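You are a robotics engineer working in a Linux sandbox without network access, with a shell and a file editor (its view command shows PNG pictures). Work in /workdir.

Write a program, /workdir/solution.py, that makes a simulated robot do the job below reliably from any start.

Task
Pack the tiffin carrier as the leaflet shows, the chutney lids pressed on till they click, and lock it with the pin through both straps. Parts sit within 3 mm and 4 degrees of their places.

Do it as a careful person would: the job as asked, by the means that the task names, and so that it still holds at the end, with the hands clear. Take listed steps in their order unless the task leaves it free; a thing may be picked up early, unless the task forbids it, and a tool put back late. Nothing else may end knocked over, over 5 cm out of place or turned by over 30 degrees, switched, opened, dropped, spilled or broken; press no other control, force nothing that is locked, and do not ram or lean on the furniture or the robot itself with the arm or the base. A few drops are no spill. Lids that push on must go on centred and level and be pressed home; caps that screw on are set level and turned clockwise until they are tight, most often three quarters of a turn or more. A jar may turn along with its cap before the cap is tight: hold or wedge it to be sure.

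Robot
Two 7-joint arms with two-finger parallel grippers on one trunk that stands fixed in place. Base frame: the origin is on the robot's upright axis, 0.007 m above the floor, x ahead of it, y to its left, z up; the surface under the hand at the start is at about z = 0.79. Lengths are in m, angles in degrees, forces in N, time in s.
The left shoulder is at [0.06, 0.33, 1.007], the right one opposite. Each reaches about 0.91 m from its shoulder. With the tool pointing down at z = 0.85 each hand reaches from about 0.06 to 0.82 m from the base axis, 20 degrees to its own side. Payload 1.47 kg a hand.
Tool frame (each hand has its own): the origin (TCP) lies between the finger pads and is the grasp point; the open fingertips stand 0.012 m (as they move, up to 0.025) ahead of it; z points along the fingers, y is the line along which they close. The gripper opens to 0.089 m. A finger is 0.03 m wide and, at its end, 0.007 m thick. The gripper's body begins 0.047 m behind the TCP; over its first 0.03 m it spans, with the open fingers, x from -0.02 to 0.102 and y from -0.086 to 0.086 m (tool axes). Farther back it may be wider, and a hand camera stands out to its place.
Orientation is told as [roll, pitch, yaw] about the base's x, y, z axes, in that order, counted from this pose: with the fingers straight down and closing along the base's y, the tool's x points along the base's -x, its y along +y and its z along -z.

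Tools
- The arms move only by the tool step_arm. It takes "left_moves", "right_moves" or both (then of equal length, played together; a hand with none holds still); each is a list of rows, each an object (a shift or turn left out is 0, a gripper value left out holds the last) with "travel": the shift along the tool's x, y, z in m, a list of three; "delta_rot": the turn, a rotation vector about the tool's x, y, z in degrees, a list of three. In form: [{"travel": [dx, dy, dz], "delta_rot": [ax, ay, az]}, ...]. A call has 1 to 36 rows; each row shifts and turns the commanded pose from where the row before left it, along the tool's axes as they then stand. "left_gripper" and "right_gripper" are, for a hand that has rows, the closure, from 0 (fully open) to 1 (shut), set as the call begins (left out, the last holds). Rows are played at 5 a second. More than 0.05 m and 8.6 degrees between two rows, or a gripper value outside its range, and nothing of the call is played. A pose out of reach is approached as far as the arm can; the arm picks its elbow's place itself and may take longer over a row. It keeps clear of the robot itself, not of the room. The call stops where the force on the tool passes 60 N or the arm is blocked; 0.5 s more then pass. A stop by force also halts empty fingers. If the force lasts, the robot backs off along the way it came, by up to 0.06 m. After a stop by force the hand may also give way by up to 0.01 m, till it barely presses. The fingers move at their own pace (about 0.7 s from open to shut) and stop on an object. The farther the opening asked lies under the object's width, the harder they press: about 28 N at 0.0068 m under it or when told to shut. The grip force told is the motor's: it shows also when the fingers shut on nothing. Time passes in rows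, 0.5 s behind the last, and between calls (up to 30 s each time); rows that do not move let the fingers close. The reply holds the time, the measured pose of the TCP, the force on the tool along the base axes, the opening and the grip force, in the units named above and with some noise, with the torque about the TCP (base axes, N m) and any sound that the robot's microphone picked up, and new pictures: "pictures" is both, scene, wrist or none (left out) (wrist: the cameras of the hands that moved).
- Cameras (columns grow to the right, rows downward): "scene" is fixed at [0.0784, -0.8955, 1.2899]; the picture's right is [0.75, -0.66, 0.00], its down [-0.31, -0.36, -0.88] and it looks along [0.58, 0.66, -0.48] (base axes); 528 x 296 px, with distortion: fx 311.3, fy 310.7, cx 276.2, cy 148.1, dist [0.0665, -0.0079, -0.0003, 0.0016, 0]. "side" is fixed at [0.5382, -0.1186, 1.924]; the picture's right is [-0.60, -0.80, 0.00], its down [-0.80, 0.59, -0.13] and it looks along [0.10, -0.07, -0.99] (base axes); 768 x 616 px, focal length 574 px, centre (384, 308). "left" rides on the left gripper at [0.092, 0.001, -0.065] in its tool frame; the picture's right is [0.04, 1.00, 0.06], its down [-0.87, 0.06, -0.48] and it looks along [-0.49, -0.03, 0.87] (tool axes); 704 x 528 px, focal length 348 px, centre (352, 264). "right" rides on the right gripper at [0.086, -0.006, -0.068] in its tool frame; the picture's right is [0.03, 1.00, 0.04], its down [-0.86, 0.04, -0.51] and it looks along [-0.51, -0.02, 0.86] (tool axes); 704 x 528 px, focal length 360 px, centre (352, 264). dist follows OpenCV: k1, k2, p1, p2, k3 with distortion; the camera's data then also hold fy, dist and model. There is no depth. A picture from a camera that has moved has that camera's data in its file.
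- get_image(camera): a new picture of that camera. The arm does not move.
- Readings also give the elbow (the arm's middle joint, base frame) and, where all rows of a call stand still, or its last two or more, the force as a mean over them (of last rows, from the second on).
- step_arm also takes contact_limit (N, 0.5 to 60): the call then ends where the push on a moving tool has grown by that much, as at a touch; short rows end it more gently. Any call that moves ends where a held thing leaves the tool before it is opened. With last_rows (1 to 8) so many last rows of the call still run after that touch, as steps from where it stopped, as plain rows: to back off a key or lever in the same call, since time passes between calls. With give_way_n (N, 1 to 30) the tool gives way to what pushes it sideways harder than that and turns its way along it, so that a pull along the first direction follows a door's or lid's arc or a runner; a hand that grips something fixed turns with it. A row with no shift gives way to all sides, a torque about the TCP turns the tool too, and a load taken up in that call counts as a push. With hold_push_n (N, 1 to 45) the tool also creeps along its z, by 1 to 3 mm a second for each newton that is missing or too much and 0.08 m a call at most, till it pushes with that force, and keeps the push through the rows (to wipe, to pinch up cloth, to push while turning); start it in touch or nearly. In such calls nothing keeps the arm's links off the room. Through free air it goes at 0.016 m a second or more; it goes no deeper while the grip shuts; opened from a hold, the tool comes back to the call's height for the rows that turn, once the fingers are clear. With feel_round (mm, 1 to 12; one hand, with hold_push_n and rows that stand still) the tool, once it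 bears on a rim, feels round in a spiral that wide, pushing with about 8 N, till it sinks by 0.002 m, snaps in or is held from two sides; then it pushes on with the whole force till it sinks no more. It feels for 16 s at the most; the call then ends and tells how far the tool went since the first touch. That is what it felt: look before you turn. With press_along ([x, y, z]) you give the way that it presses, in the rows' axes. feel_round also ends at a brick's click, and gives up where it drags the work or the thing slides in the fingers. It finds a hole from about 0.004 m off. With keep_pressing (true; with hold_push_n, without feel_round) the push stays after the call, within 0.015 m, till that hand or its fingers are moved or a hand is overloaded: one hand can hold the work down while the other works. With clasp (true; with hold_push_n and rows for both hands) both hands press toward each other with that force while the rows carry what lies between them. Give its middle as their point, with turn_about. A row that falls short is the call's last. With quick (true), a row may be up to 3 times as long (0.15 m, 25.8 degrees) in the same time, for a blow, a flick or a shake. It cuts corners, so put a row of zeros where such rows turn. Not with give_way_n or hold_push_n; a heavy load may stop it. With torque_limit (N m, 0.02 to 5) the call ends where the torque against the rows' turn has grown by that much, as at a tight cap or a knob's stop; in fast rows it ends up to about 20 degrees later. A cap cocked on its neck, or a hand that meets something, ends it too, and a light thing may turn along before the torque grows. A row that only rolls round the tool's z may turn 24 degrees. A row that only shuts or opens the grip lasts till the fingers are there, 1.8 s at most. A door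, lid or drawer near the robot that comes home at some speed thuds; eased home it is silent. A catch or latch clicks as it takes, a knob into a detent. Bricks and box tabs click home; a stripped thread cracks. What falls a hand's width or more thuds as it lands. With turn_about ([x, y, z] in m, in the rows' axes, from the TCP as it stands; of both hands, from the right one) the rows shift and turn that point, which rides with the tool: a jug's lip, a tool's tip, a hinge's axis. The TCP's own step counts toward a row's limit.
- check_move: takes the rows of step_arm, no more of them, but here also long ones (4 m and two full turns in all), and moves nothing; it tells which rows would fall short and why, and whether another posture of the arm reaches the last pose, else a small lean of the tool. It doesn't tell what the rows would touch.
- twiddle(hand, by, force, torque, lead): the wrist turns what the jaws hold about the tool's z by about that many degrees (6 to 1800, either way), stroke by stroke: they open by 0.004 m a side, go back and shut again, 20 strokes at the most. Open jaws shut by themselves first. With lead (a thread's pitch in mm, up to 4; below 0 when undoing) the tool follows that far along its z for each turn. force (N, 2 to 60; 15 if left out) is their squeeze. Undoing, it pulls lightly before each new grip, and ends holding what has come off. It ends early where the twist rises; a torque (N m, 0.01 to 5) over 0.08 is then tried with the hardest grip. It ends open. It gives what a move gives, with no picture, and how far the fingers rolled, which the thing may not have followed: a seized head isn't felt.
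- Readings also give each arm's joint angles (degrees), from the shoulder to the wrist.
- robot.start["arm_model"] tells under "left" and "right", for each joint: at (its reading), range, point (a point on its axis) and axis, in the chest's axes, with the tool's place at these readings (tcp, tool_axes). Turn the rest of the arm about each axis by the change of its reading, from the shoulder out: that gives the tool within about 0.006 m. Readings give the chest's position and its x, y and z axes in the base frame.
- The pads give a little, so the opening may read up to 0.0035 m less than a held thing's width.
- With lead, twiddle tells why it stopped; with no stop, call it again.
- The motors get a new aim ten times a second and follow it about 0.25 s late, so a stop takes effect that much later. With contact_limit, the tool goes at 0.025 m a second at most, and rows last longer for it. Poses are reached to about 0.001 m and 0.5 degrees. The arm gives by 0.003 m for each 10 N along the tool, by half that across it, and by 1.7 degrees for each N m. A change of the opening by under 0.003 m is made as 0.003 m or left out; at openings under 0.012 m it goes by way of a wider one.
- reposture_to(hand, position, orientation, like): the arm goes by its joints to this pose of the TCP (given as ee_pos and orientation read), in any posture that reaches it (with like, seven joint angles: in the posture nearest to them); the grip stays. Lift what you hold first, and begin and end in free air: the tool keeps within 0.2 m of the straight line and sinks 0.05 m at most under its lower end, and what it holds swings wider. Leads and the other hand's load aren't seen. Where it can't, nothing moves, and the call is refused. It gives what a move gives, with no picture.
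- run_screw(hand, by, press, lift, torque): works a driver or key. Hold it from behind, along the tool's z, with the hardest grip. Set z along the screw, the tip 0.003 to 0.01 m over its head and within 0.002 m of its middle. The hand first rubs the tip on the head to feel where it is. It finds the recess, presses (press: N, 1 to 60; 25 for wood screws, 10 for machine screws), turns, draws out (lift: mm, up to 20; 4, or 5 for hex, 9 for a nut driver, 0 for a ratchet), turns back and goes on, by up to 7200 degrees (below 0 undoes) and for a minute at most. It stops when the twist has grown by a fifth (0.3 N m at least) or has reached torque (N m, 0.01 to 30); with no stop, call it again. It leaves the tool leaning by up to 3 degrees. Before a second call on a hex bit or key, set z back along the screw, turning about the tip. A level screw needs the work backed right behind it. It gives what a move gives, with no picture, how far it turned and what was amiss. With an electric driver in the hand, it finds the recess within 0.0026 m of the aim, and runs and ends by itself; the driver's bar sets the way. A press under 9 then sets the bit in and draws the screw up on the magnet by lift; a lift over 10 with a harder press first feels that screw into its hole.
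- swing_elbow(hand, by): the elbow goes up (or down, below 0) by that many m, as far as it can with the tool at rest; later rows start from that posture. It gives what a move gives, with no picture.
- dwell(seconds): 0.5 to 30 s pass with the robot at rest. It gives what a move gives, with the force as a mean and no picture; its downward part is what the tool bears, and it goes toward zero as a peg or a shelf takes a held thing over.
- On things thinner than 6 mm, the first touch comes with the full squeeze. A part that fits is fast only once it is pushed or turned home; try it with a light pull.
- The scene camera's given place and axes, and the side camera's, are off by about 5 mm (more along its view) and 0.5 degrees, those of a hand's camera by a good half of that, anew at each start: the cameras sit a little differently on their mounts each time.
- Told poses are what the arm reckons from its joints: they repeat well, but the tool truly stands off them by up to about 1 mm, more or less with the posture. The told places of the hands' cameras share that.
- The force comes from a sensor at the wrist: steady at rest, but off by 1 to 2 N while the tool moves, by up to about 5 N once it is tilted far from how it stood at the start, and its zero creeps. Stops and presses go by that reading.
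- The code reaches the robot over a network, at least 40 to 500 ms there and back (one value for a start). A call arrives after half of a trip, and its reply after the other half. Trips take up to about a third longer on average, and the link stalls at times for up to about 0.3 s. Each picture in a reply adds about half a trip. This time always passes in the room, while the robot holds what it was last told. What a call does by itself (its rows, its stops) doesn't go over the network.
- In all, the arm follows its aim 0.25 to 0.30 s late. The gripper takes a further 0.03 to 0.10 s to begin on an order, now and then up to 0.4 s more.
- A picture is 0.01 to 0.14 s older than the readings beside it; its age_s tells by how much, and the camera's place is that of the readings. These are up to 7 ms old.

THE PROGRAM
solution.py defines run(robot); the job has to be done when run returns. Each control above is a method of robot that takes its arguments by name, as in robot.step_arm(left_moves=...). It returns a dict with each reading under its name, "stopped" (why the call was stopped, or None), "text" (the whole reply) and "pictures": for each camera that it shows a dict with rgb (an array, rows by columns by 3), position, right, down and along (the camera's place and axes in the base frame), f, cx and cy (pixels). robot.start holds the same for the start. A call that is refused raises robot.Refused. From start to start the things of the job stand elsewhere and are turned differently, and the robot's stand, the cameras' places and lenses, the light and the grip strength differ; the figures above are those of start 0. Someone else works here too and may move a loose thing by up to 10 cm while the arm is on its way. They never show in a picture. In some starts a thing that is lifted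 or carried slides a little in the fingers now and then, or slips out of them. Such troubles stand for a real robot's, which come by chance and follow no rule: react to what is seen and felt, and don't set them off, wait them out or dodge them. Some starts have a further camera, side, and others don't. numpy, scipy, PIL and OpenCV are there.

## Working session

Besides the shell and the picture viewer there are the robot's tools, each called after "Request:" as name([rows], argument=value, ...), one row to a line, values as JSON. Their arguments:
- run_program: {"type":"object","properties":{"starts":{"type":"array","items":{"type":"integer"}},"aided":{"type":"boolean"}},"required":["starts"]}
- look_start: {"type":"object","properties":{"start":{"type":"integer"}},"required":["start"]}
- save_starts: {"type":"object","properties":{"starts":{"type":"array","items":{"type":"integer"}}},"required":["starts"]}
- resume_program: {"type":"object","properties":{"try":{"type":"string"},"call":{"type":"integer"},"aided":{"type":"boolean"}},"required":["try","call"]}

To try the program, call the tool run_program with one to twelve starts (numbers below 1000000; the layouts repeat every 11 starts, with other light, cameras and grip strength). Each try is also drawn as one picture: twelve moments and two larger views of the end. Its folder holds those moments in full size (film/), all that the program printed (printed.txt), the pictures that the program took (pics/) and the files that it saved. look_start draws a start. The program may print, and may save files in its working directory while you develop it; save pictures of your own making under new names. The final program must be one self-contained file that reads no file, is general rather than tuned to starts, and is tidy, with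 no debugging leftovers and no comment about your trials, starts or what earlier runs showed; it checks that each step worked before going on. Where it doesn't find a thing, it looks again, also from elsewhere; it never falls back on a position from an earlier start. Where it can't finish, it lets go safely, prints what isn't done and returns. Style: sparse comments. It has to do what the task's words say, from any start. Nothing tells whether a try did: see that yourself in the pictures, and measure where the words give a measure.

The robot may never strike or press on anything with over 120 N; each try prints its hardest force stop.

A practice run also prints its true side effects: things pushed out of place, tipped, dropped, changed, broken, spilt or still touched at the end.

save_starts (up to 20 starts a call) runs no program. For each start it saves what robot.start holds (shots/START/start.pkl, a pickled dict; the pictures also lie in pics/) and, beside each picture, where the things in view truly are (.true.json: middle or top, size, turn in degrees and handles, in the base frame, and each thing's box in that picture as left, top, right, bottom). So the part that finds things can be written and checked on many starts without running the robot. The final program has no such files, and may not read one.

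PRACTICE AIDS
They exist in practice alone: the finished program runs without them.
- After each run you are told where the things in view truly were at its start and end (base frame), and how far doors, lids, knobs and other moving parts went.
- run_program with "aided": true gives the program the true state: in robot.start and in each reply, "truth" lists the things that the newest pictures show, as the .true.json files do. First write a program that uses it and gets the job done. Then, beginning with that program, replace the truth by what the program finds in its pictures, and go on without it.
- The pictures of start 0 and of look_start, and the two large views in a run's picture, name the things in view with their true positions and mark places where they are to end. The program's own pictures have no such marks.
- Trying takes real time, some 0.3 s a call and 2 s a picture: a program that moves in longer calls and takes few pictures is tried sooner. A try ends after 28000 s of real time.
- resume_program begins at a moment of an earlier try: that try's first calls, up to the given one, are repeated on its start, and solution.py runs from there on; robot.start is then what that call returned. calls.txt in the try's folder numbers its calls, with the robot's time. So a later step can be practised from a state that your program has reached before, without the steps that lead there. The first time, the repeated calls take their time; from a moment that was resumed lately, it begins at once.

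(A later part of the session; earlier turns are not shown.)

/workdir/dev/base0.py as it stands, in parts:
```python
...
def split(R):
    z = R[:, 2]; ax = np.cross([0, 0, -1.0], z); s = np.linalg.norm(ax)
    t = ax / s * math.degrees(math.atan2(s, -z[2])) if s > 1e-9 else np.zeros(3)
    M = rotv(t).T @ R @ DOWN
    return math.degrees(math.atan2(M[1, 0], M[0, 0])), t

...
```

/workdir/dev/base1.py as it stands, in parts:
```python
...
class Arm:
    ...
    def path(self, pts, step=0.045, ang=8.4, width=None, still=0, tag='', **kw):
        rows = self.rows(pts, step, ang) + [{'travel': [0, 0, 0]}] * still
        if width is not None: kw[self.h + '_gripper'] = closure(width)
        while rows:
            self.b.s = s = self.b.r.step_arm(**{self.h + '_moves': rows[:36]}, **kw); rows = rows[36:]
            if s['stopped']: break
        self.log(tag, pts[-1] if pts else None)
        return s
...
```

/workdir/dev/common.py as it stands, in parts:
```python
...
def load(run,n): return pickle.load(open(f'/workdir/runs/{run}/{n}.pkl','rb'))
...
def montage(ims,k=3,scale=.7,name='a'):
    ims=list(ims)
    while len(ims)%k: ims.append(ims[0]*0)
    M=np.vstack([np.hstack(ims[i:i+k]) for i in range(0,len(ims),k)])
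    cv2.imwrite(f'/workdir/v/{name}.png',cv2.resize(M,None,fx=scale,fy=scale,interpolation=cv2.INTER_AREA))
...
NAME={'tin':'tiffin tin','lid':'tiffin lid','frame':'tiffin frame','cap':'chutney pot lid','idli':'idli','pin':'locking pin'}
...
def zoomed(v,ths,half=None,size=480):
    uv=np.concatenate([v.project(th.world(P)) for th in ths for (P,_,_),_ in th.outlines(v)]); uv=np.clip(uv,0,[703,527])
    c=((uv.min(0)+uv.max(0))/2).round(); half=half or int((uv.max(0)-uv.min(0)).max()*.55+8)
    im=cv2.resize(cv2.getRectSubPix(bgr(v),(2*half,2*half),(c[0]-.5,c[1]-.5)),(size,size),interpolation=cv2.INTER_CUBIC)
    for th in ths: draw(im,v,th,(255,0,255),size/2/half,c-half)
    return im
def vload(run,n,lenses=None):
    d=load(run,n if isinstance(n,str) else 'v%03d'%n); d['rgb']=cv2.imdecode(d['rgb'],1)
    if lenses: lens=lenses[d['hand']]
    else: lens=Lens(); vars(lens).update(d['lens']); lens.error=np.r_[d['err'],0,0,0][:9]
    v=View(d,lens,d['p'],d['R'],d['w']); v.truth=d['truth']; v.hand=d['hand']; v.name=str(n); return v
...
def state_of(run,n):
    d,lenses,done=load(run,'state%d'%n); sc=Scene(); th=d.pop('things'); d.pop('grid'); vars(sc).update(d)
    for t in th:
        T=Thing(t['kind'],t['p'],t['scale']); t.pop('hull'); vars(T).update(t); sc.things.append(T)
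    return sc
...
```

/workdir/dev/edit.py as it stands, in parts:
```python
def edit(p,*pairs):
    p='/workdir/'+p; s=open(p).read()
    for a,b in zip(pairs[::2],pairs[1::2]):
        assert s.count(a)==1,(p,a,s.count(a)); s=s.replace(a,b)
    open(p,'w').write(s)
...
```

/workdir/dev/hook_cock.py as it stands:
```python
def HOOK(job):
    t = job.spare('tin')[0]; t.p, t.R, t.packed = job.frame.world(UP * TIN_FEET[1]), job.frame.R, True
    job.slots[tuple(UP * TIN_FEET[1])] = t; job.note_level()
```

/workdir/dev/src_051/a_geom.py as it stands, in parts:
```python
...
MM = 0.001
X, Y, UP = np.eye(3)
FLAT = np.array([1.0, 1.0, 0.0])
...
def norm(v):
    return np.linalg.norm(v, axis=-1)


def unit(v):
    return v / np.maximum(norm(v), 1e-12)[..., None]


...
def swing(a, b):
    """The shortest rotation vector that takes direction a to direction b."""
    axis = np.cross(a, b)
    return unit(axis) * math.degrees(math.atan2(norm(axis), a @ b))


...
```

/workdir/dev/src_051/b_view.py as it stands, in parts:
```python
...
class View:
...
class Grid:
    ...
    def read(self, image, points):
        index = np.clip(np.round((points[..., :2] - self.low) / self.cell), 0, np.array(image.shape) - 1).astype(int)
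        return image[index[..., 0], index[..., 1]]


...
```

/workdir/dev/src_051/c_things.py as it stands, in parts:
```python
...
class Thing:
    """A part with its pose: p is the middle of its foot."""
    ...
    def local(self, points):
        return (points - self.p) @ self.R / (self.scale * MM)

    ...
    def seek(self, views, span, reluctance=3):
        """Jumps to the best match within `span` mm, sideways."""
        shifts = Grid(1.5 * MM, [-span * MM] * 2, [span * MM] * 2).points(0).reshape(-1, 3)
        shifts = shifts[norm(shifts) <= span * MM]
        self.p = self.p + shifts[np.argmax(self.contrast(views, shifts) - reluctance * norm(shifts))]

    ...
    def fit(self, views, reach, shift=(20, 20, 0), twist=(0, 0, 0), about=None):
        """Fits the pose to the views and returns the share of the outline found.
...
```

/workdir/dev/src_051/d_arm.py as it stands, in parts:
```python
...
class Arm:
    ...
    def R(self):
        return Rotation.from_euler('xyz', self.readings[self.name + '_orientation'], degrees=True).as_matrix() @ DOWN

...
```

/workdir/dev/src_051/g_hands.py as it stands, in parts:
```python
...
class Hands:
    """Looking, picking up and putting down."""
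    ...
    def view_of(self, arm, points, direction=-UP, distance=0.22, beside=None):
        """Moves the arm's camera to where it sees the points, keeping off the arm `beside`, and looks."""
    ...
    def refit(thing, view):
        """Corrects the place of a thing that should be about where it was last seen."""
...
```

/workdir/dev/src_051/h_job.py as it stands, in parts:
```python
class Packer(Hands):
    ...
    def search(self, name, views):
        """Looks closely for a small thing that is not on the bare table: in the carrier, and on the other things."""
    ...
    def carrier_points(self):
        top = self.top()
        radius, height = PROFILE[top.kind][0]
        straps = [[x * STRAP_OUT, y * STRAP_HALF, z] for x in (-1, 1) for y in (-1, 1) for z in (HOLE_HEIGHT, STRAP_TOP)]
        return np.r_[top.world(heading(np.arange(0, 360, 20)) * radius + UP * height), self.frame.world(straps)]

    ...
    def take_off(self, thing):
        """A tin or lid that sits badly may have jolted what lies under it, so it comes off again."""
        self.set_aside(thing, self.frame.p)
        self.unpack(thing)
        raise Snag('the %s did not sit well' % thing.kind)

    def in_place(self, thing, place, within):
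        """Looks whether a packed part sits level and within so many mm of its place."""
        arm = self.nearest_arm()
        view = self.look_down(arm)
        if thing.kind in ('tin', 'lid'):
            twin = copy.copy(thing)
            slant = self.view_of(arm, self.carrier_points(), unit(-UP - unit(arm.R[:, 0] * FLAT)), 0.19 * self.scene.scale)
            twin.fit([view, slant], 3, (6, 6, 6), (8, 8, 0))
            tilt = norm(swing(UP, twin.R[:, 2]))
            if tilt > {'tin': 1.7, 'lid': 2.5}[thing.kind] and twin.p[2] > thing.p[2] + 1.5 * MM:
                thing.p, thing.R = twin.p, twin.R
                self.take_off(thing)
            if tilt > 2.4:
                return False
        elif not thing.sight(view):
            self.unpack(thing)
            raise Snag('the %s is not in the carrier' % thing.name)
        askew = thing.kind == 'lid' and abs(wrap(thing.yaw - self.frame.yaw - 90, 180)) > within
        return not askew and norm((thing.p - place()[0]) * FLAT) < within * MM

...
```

View /tmp/lid602.png

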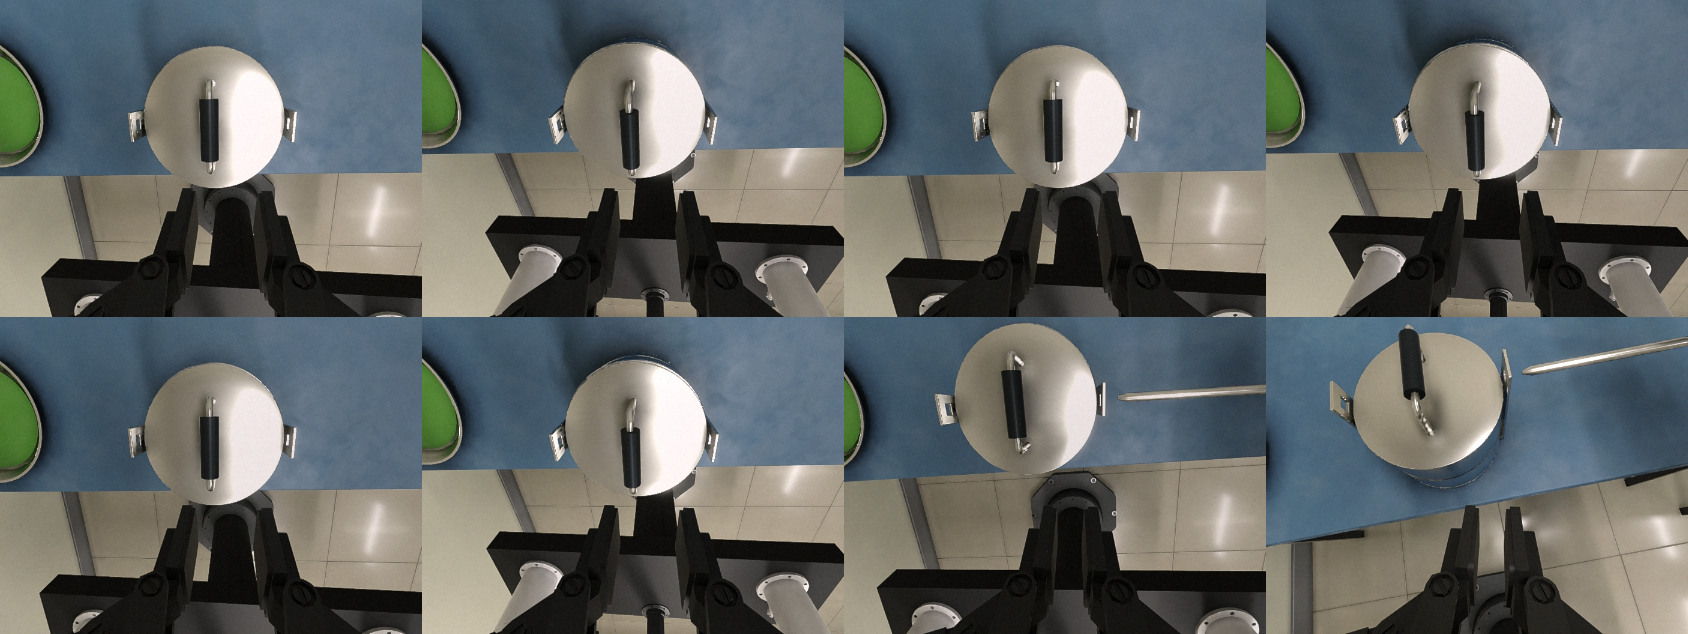

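```bash
cd /workdir && cat > /tmp/l602.py <<'EOF'
exec(open('/workdir/dev/common.py').read())
import json
ref=vload('052_start602',104); print(ref.hand)
st=sorted(int(f.split('state')[1][:-4]) for f in glob.glob('/workdir/runs/052_start602/state*.pkl'))[-1]
sc=state_of('052_start602',st)
lid=[t for t in sc.things if t.kind=='lid'][0]; frame=[t for t in sc.things if t.kind=='frame'][0]
print(lid.p,frame.p,sc.scale)
def V(n):
    d=json.load(open(f'/workdir/runs/051_start602/pics/{n}_left.json')); d['rgb']=cv2.imread(f'/workdir/runs/051_start602/pics/{n}_left.png')[...,::-1].copy()
    A=np.array([d['right'],d['down'],d['along']]).T; R=A@ref.told_axes.T@ref.R; R=Rotation.from_matrix(R).as_matrix()
    p=np.array(d['position'])+R@(ref.R.T@(ref.p-ref.told_eye))
    return View(d,ref.lens,p,R,ref.width)
for a,b in ((420,422),(438,440),(455,457),(473,475)):
  for dz in (0,):
    v,s=V(a),V(b); t=copy.copy(lid); t.p=t.p+UP*dz*MM; ok=Hands.refit(t,v)
    f=copy.copy(frame); f.seek([v],3); f.fit([v],2,(4,4,0),(0,0,4))
    w=copy.copy(t); sh=w.fit([v,s],3,(6,6,6),(8,8,0))
    print(a,ok,'play',((t.p-f.p)*1e3)[:2].round(1),'yaw %.1f %.1f'%(t.yaw,f.yaw),'share %.2f tilt'%sh,swing(UP,w.R[:,2]).round(1),'moved',((w.p-t.p)*1e3).round(1),'eyes',frame.local(v.eye).round(),frame.local(s.eye).round())
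    if a==420: montage([zoomed(v,[t]),zoomed(s,[t]),zoomed(v,[w]),zoomed(s,[w])],2,1.3,'l602')
EOF
python /tmp/l602.py; python - <<'EOF'
import glob,re,os
import numpy as np
out=[]
for r in sorted(glob.glob('/workdir/runs/0[2-5]*')):
    if not os.path.exists(r+'/log.txt'): continue
    L=open(r+'/log.txt').read().split('\n'); on=False
    for i,l in enumerate(L):
        if l.startswith('> in_place') and ' lid' in l: on=True; last=None
        if on and 'fit lid' in l: last=l
        if on and l.startswith('< in_place'):
            on=False
            m=last and re.search(r'moved \[(.*?)\].*tilt ([\d.]+)/(\d+)',last)
            if m: out.append((float(m[2]),int(m[3]),float(m[1].split()[2]),r.split('/')[-1],l[11:]))
out.sort(reverse=True); print(len(out)); [print(o) for o in out[:12]]; print([o for o in out if 'False' in o[4]])
EOF
```

```text
left
[0.5502 0.0394 0.9009] [0.5497 0.0397 0.7967] 1.2267568200057288
420 True play [ 0.7 -0.3] yaw 0.1 -89.9 share 0.66 tilt [ 0.3  2.9 -0. ] moved [ 0.7  0.3 -0.8] eyes [ 15.  27. 281.] [ 15.  74. 269.]
438 True play [ 0.3 -0.9] yaw 0.1 -89.8 share 0.66 tilt [ 0.3  4.  -0. ] moved [ 0.9  0.3 -0.6] eyes [ 14.  27. 282.] [ 14.  74. 269.]
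455 True play [-0.  -1.4] yaw 0.4 -89.9 share 0.65 tilt [ 0.2  3.1 -0. ] moved [ 0.6  0.1 -0.4] eyes [ 14.  25. 282.] [ 14.  74. 269.]
473 True play [-0. -1.] yaw 0.2 -89.8 share 0.67 tilt [ 0.1  3.1 -0. ] moved [0.5 0.1 0. ] eyes [ 13.  27. 282.] [ 15.  74. 269.]
62
(4.4, 0, 0.9, '049_start52', 'False')
(3.3, 0, 1.2, '022_start74', 'False')
(2.6, 0, 0.1, '036_start206', 'False')
(2.6, 0, 0.0, '049_start47', 'False')
(2.4, 0, -0.1, '036_start206', 'True')
(2.3, 0, -0.4, '049_start49', 'True')
(2.1, 0, 0.3, '020_start63', 'True')
(1.6, 0, 0.8, '022_start76', 'True')
(1.6, 0, 0.6, '020_start60', 'True')
(1.5, 0, 1.4, '049_start47', 'True')
(1.5, 0, 0.9, '029_start88', 'True')
(1.4, 0, 0.3, '020_start61', 'True')
[(4.4, 0, 0.9, '049_start52', 'False'), (3.3, 0, 1.2, '022_start74', 'False'), (2.6, 0, 0.1, '036_start206', 'False'), (2.6, 0, 0.0, '049_start47', 'False')]
```

```bash
cd /workdir && cat > /tmp/lt.py <<'EOF'
exec(open('/workdir/dev/common.py').read())
import os
from multiprocessing import Pool
def work(r):
    run=r.split('/')[-1]; f=open(r+'/fits.pkl','rb'); out=[]
    while True:
        try: names,d,p,R,a,k=pickle.load(f)
        except Exception: break
        if len(names)==2 and d['kind'] in('lid','tin') and a[:3]==(3,(6,6,6),(8,8,0)):
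            try: vs=[vload(run,n) for n in names]
            except Exception: continue
            T=[u for u in vs[0].truth or [] if u['name']==NAME[d['kind']]]
            tt=min(T,key=lambda u:norm(np.array(u['centre'])-p-UP*.025))['tilt'] if T else -1
            row=[]
            for how in range(4):
                t=Thing(d['kind'],p,d['scale']); vars(t).update(d); t.p,t.R=p,R
                if how in(0,2): t.fit(vs,3,(6,6,6),(8,8,0))
                if how==1: t.cue='any'; t.fit(vs,3,(6,6,6),(8,8,0))
                if how==2: t.cue='any'; t.fit(vs,1.5,(6,6,6),(8,8,0))
                if how==3: t.fit(vs,3,(6,6,6),(2.5,2.5,0))
                row+=[norm(swing(UP,t.R[:,2])),(t.p[2]-p[2])*1e3]
            out.append((d['kind'],run,tt,row))
    return out
runs=[r for r in sorted(glob.glob('/workdir/runs/0[2-5]*')) if os.path.exists(r+'/fits.pkl')]
with Pool(4) as P: out=sum(P.map(work,runs),[])
for kind in('lid','tin'):
    A=np.array([o[3] for o in out if o[0]==kind and o[2]==0]); print(kind,len(A))
    for j in range(4): print(j,'tilt',np.percentile(A[:,2*j],[50,90]).round(1),np.sort(A[:,2*j])[::-1][:6].round(1),'dz',np.sort(A[:,2*j+1])[::-1][:4].round(1))
    print([(o[1],o[2],np.round(o[3],1)) for o in out if o[0]==kind and o[2]>0])
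EOF
OMP_NUM_THREADS=1 python /tmp/lt.py; sed -i 's/w=copy.copy(t); sh/w=copy.copy(t); w.cue="any"; sh/' /tmp/l602.py; python /tmp/l602.py
```

```text
lid 61
0 tilt [0.7 2.1] [4.4 3.3 2.6 2.6 2.4 2.3] dz [1.6 1.5 1.4 1.2]
1 tilt [0.6 1.4] [3.3 2.5 2.5 2.2 2.2 1.9] dz [1.5 1.2 1.  1. ]
2 tilt [0.6 1.4] [3.3 2.6 2.5 2.2 2.2 2. ] dz [1.5 1.2 1.  1. ]
3 tilt [0.5 1.1] [2.1 1.8 1.6 1.4 1.2 1.2] dz [1.6 1.5 1.5 1.5]
[('029_start79', 1, array([1. , 1.1, 1. , 0.9, 1. , 0.9, 0.7, 1.1]))]
tin 208
0 tilt [0.5 1.2] [1.9 1.8 1.7 1.7 1.7 1.6] dz [1.  0.7 0.7 0.7]
1 tilt [0.3 0.6] [0.9 0.9 0.9 0.8 0.8 0.7] dz [1.6 1.4 1.3 1.3]
2 tilt [0.3 0.6] [0.9 0.9 0.8 0.8 0.8 0.7] dz [1.6 1.4 1.3 1.3]
3 tilt [0.5 0.9] [1.6 1.4 1.4 1.4 1.4 1.4] dz [1.  0.7 0.7 0.7]
[('039_start32', 3, array([3.1, 2.2, 3. , 3.2, 2.6, 2.8, 2.8, 2.2])), ('040_start32', 3, array([3.5, 2.3, 3. , 3.3, 2.8, 3.2, 3.1, 2.3])), ('050_start32', 3, array([3.6, 2.4, 3.1, 3.3, 3.1, 3.3, 3.1, 2.4]))]
left
[0.5502 0.0394 0.9009] [0.5497 0.0397 0.7967] 1.2267568200057288
420 True play [ 0.7 -0.3] yaw 0.1 -89.9 share 0.95 tilt [ 0.2  0.6 -0. ] moved [-0.1  0.1 -0.4] eyes [ 15.  27. 281.] [ 15.  74. 269.]
438 True play [ 0.3 -0.9] yaw 0.1 -89.8 share 0.90 tilt [ 0.2  0.2 -0. ] moved [-1.   0.1 -0.3] eyes [ 14.  27. 282.] [ 14.  74. 269.]
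455 True play [-0.  -1.4] yaw 0.4 -89.9 share 0.92 tilt [ 0.2  0.9 -0. ] moved [-0.4  0.1 -0.3] eyes [ 14.  25. 282.] [ 14.  74. 269.]
473 True play [-0. -1.] yaw 0.2 -89.8 share 0.96 tilt [ 0.1  2.6 -0. ] moved [ 0.2  0.1 -0.1] eyes [ 13.  27. 282.] [ 15.  74. 269.]
```

```bash
cd /workdir && python - <<'EOF'
s=open('/tmp/lt.py').read()
i=s.index("                if how in(0,2)"); j=s.index("                row+=")
s=s[:i]+"                q=(8,4,3,2)[how]; t.cue='any'; t.fit(vs,3,(6,6,6),(q,q,0))\n"+s[j:]
open('/tmp/lt2.py','w').write(s)
EOF
OMP_NUM_THREADS=1 python /tmp/lt2.py; sed -i 's/(6,6,6),(8,8,0)/(6,6,6),(3,3,0)/' /tmp/l602.py; python /tmp/l602.py
```

```text
lid 61
0 tilt [0.6 1.4] [3.3 2.5 2.5 2.2 2.2 1.9] dz [1.5 1.2 1.  1. ]
1 tilt [0.5 1.3] [3.2 2.4 2.3 2.1 2.1 1.9] dz [1.5 1.2 1.1 1. ]
2 tilt [0.5 1.1] [3.1 2.3 2.2 2.  1.9 1.8] dz [1.5 1.2 1.1 1. ]
3 tilt [0.5 0.9] [2.5 2.  1.8 1.8 1.6 0.9] dz [1.5 1.2 1.1 1.1]
[('029_start79', 1, array([1. , 0.9, 1. , 0.9, 1. , 0.9, 0.8, 1. ]))]
tin 208
0 tilt [0.3 0.6] [0.9 0.9 0.9 0.8 0.8 0.7] dz [1.6 1.4 1.3 1.3]
1 tilt [0.3 0.6] [0.9 0.9 0.9 0.8 0.8 0.7] dz [1.6 1.4 1.3 1.3]
2 tilt [0.3 0.6] [0.9 0.9 0.8 0.8 0.8 0.7] dz [1.6 1.4 1.3 1.3]
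3 tilt [0.3 0.6] [0.8 0.8 0.8 0.8 0.8 0.7] dz [1.6 1.4 1.3 1.3]
[('039_start32', 3, array([3. , 3.2, 3. , 3.2, 3. , 3.2, 2.9, 3.1])), ('040_start32', 3, array([3. , 3.3, 3. , 3.3, 3. , 3.3, 2.9, 3.3])), ('050_start32', 3, array([3.1, 3.3, 3.1, 3.3, 3.1, 3.3, 3. , 3.2]))]
left
[0.5502 0.0394 0.9009] [0.5497 0.0397 0.7967] 1.2267568200057288
420 True play [ 0.7 -0.3] yaw 0.1 -89.9 share 0.95 tilt [ 0.2  0.5 -0. ] moved [-0.2  0.1 -0.4] eyes [ 15.  27. 281.] [ 15.  74. 269.]
438 True play [ 0.3 -0.9] yaw 0.1 -89.8 share 0.90 tilt [ 0.2  0.2 -0. ] moved [-1.1  0.1 -0.3] eyes [ 14.  27. 282.] [ 14.  74. 269.]
455 True play [-0.  -1.4] yaw 0.4 -89.9 share 0.91 tilt [ 0.2  0.8 -0. ] moved [-0.5  0.1 -0.2] eyes [ 14.  25. 282.] [ 14.  74. 269.]
473 True play [-0. -1.] yaw 0.2 -89.8 share 0.96 tilt [ 0.1  2.1 -0. ] moved [0.  0.1 0. ] eyes [ 13.  27. 282.] [ 15.  74. 269.]
```

```bash
cd /workdir && cat > /tmp/e3.py <<'EOF'
exec(open('/workdir/dev/edit.py').read())
edit('src/h_job.py',
'''            twin = copy.copy(thing)
            slant = self.view_of(arm, self.carrier_points(), unit(-UP - unit(arm.R[:, 0] * FLAT)), 0.19 * self.scene.scale)
            twin.fit([view, slant], 3, (6, 6, 6), (8, 8, 0))
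            tilt = norm(swing(UP, twin.R[:, 2]))
            if tilt > {'tin': 1.7, 'lid': 2.5}[thing.kind] and twin.p[2] > thing.p[2] + 1.5 * MM:
                thing.p, thing.R = twin.p, twin.R
                self.take_off(thing)
            if tilt > 2.4:
                return False
''','''            slant = self.view_of(arm, self.carrier_points(), unit(-UP - unit(arm.R[:, 0] * FLAT)), 0.19 * self.scene.scale)
            twin = copy.copy(thing)
            twin.cue = 'any'
            twin.fit([view, slant], 3, (6, 6, 6), (2, 2, 0))
            if norm(swing(UP, twin.R[:, 2])) > {'tin': 1.7, 'lid': 2.8}[thing.kind]:
                if twin.p[2] > thing.p[2] + 1.5 * MM:
                    thing.p, thing.R = twin.p, twin.R
                    self.take_off(thing)
                return False
''')
EOF
python /tmp/e3.py && sh dev/build.sh "RESUME='/workdir/runs/039_start32/state177.pkl'" "MOST_SNAGS = 8" "STOP_AT = 4" "$(cat dev/hook_cock.py)"
```

```text
(no output)
```

Request:
resume_program(try="039_start32", call=199, aided=true)

```text
start 32: the program ran to its end; ended at 838 s after 122 calls; force stops 0; side effects: none; picture: runs/053_start32/film.png
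truly, at the start (base frame, m): tiffin frame middle [0.734, -0.198, 0.753], turned -102.0 degrees; tiffin tin middle [0.578, -0.077, 0.716], turned 156.0 degrees; tiffin tin middle [0.571, -0.25, 0.716], turned -173.0 degrees; idli middle [0.716, 0.253, 0.706], turned -74.0 degrees; idli middle [0.656, 0.265, 0.706], turned -41.0 degrees; idli middle [0.64, 0.199, 0.706], turned -3.0 degrees; mint chutney pot middle [0.641, -0.371, 0.704], turned 148.0 degrees; tomato chutney pot middle [0.616, -0.472, 0.704], turned 158.0 degrees; tiffin lid middle [0.746, -0.004, 0.717], turned -60.0 degrees; locking pin middle [0.727, -0.406, 0.697], turned -73.0 degrees; chutney pot lid middle [0.514, -0.345, 0.697], turned 151.0 degrees; chutney pot lid middle [0.494, -0.445, 0.697], turned 150.0 degrees; steel idli dish middle [0.677, 0.226, 0.702], turned 179.0 degrees
truly, at the end (base frame, m): tiffin frame middle [0.58, -0.001, 0.753], turned -89.0 degrees; tiffin tin middle [0.578, -0.001, 0.767], turned 15.0 degrees; tiffin tin middle [0.578, -0.002, 0.721], turned -154.0 degrees; idli middle [0.564, -0.03, 0.711], turned 137.0 degrees; idli middle [0.563, 0.026, 0.711], turned -41.0 degrees; idli middle [0.611, -0.002, 0.711], turned 144.0 degrees; mint chutney pot middle [0.641, -0.371, 0.704], turned 148.0 degrees; tomato chutney pot middle [0.616, -0.472, 0.704], turned 158.0 degrees; tiffin lid middle [0.746, -0.004, 0.717], turned -60.0 degrees; locking pin middle [0.727, -0.406, 0.697], turned -73.0 degrees; chutney pot lid middle [0.514, -0.345, 0.697], turned 151.0 degrees; chutney pot lid middle [0.494, -0.445, 0.697], turned 150.0 degrees
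Snag: the tin did not sit well
The carrier is packed and locked.
```

```bash
cd /workdir && grep -E "^(=====|> (in_place|take_off|seat|pick|set_aside)|< (in_place|lower))|fit tin.*tilt [1-9]" runs/053_start32/log.txt | cut -c1-150 | head -40; cat src/[a-h]_*.py > solution.py && python -m py_compile solution.py && cp solution.py dev/final_054.py && rm -rf dev/src_054 && cp -r src dev/src_054 && md5sum solution.py && grep -nE "open\(|pickle|truth|LOG" solution.py
```

```text
===== the upper tin
> in_place [2] tin  2.1000
    fit tin any 0.97 moved [1.4 1.8 3.4] [ 1.5 -2.6 -0. ] TRUTH d [-1.   0.9  0.5] tilt 3.1/3 v003
> take_off [6] tin
> set_aside [6] tin [ 0.5785 -0.0005  0.6903]
> pick [6] tin (right tilt0 ([0.5812 0.0005 0.7443] ))
    fit tin solid 0.39 moved [-1.9 -0.4  0. ] [0. 0. 0.] TRUTH d [-1.3  0.4  0.5] tilt 3.1/3 v004
    fit tin any 0.94 moved [0.5 0.1 0. ] [0. 0. 0.] TRUTH d [-0.8  0.5  0.5] tilt 3.1/3 v004
    fit tin solid 0.39 moved [-1.4  0.1  0. ] [0. 0. 0.] TRUTH d [-1.3  0.4  0.5] tilt 3.1/3 v004
    fit tin any 0.94 moved [0.5 0.1 0. ] [0. 0. 0.] TRUTH d [-0.8  0.5  0.5] tilt 3.1/3 v004
    fit tin solid 0.36 moved [0.4 0.5 0. ] [0. 0. 0.] TRUTH d [-0.5  1.   0.5] tilt 3.1/3 v005
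< lower -0.0011
===== the upper tin
> in_place [45] idli  1.9000
< in_place False
> pick [47] idli (left tilt0 ([0.6068 0.0029 0.6995] )) 0.0060
< lower -0.0003
> in_place [59] idli  2.1500
< in_place True
> in_place [61] idli  1.9000
< in_place False
> pick [63] idli (right tilt10 ([0.5564 0.0252 0.6995] )) 0.0060
< lower -0.0002
> in_place [75] idli  2.1500
< in_place True
> in_place [77] idli  1.9000
< in_place False
> pick [79] idli (left tilt10 ([ 0.5602 -0.029   0.6995] )) 0.0060
< lower 0.0000
> in_place [92] idli  2.1500
< in_place True
> pick [94] tin (right tilt0 ([ 0.5296 -0.5689  0.6903] )) 0.0120
> seat [107] right 
< lower -0.0007
> in_place [114] tin  2.3500
< in_place True
4f717aaef5b85404897401ca899ba66c  solution.py
```

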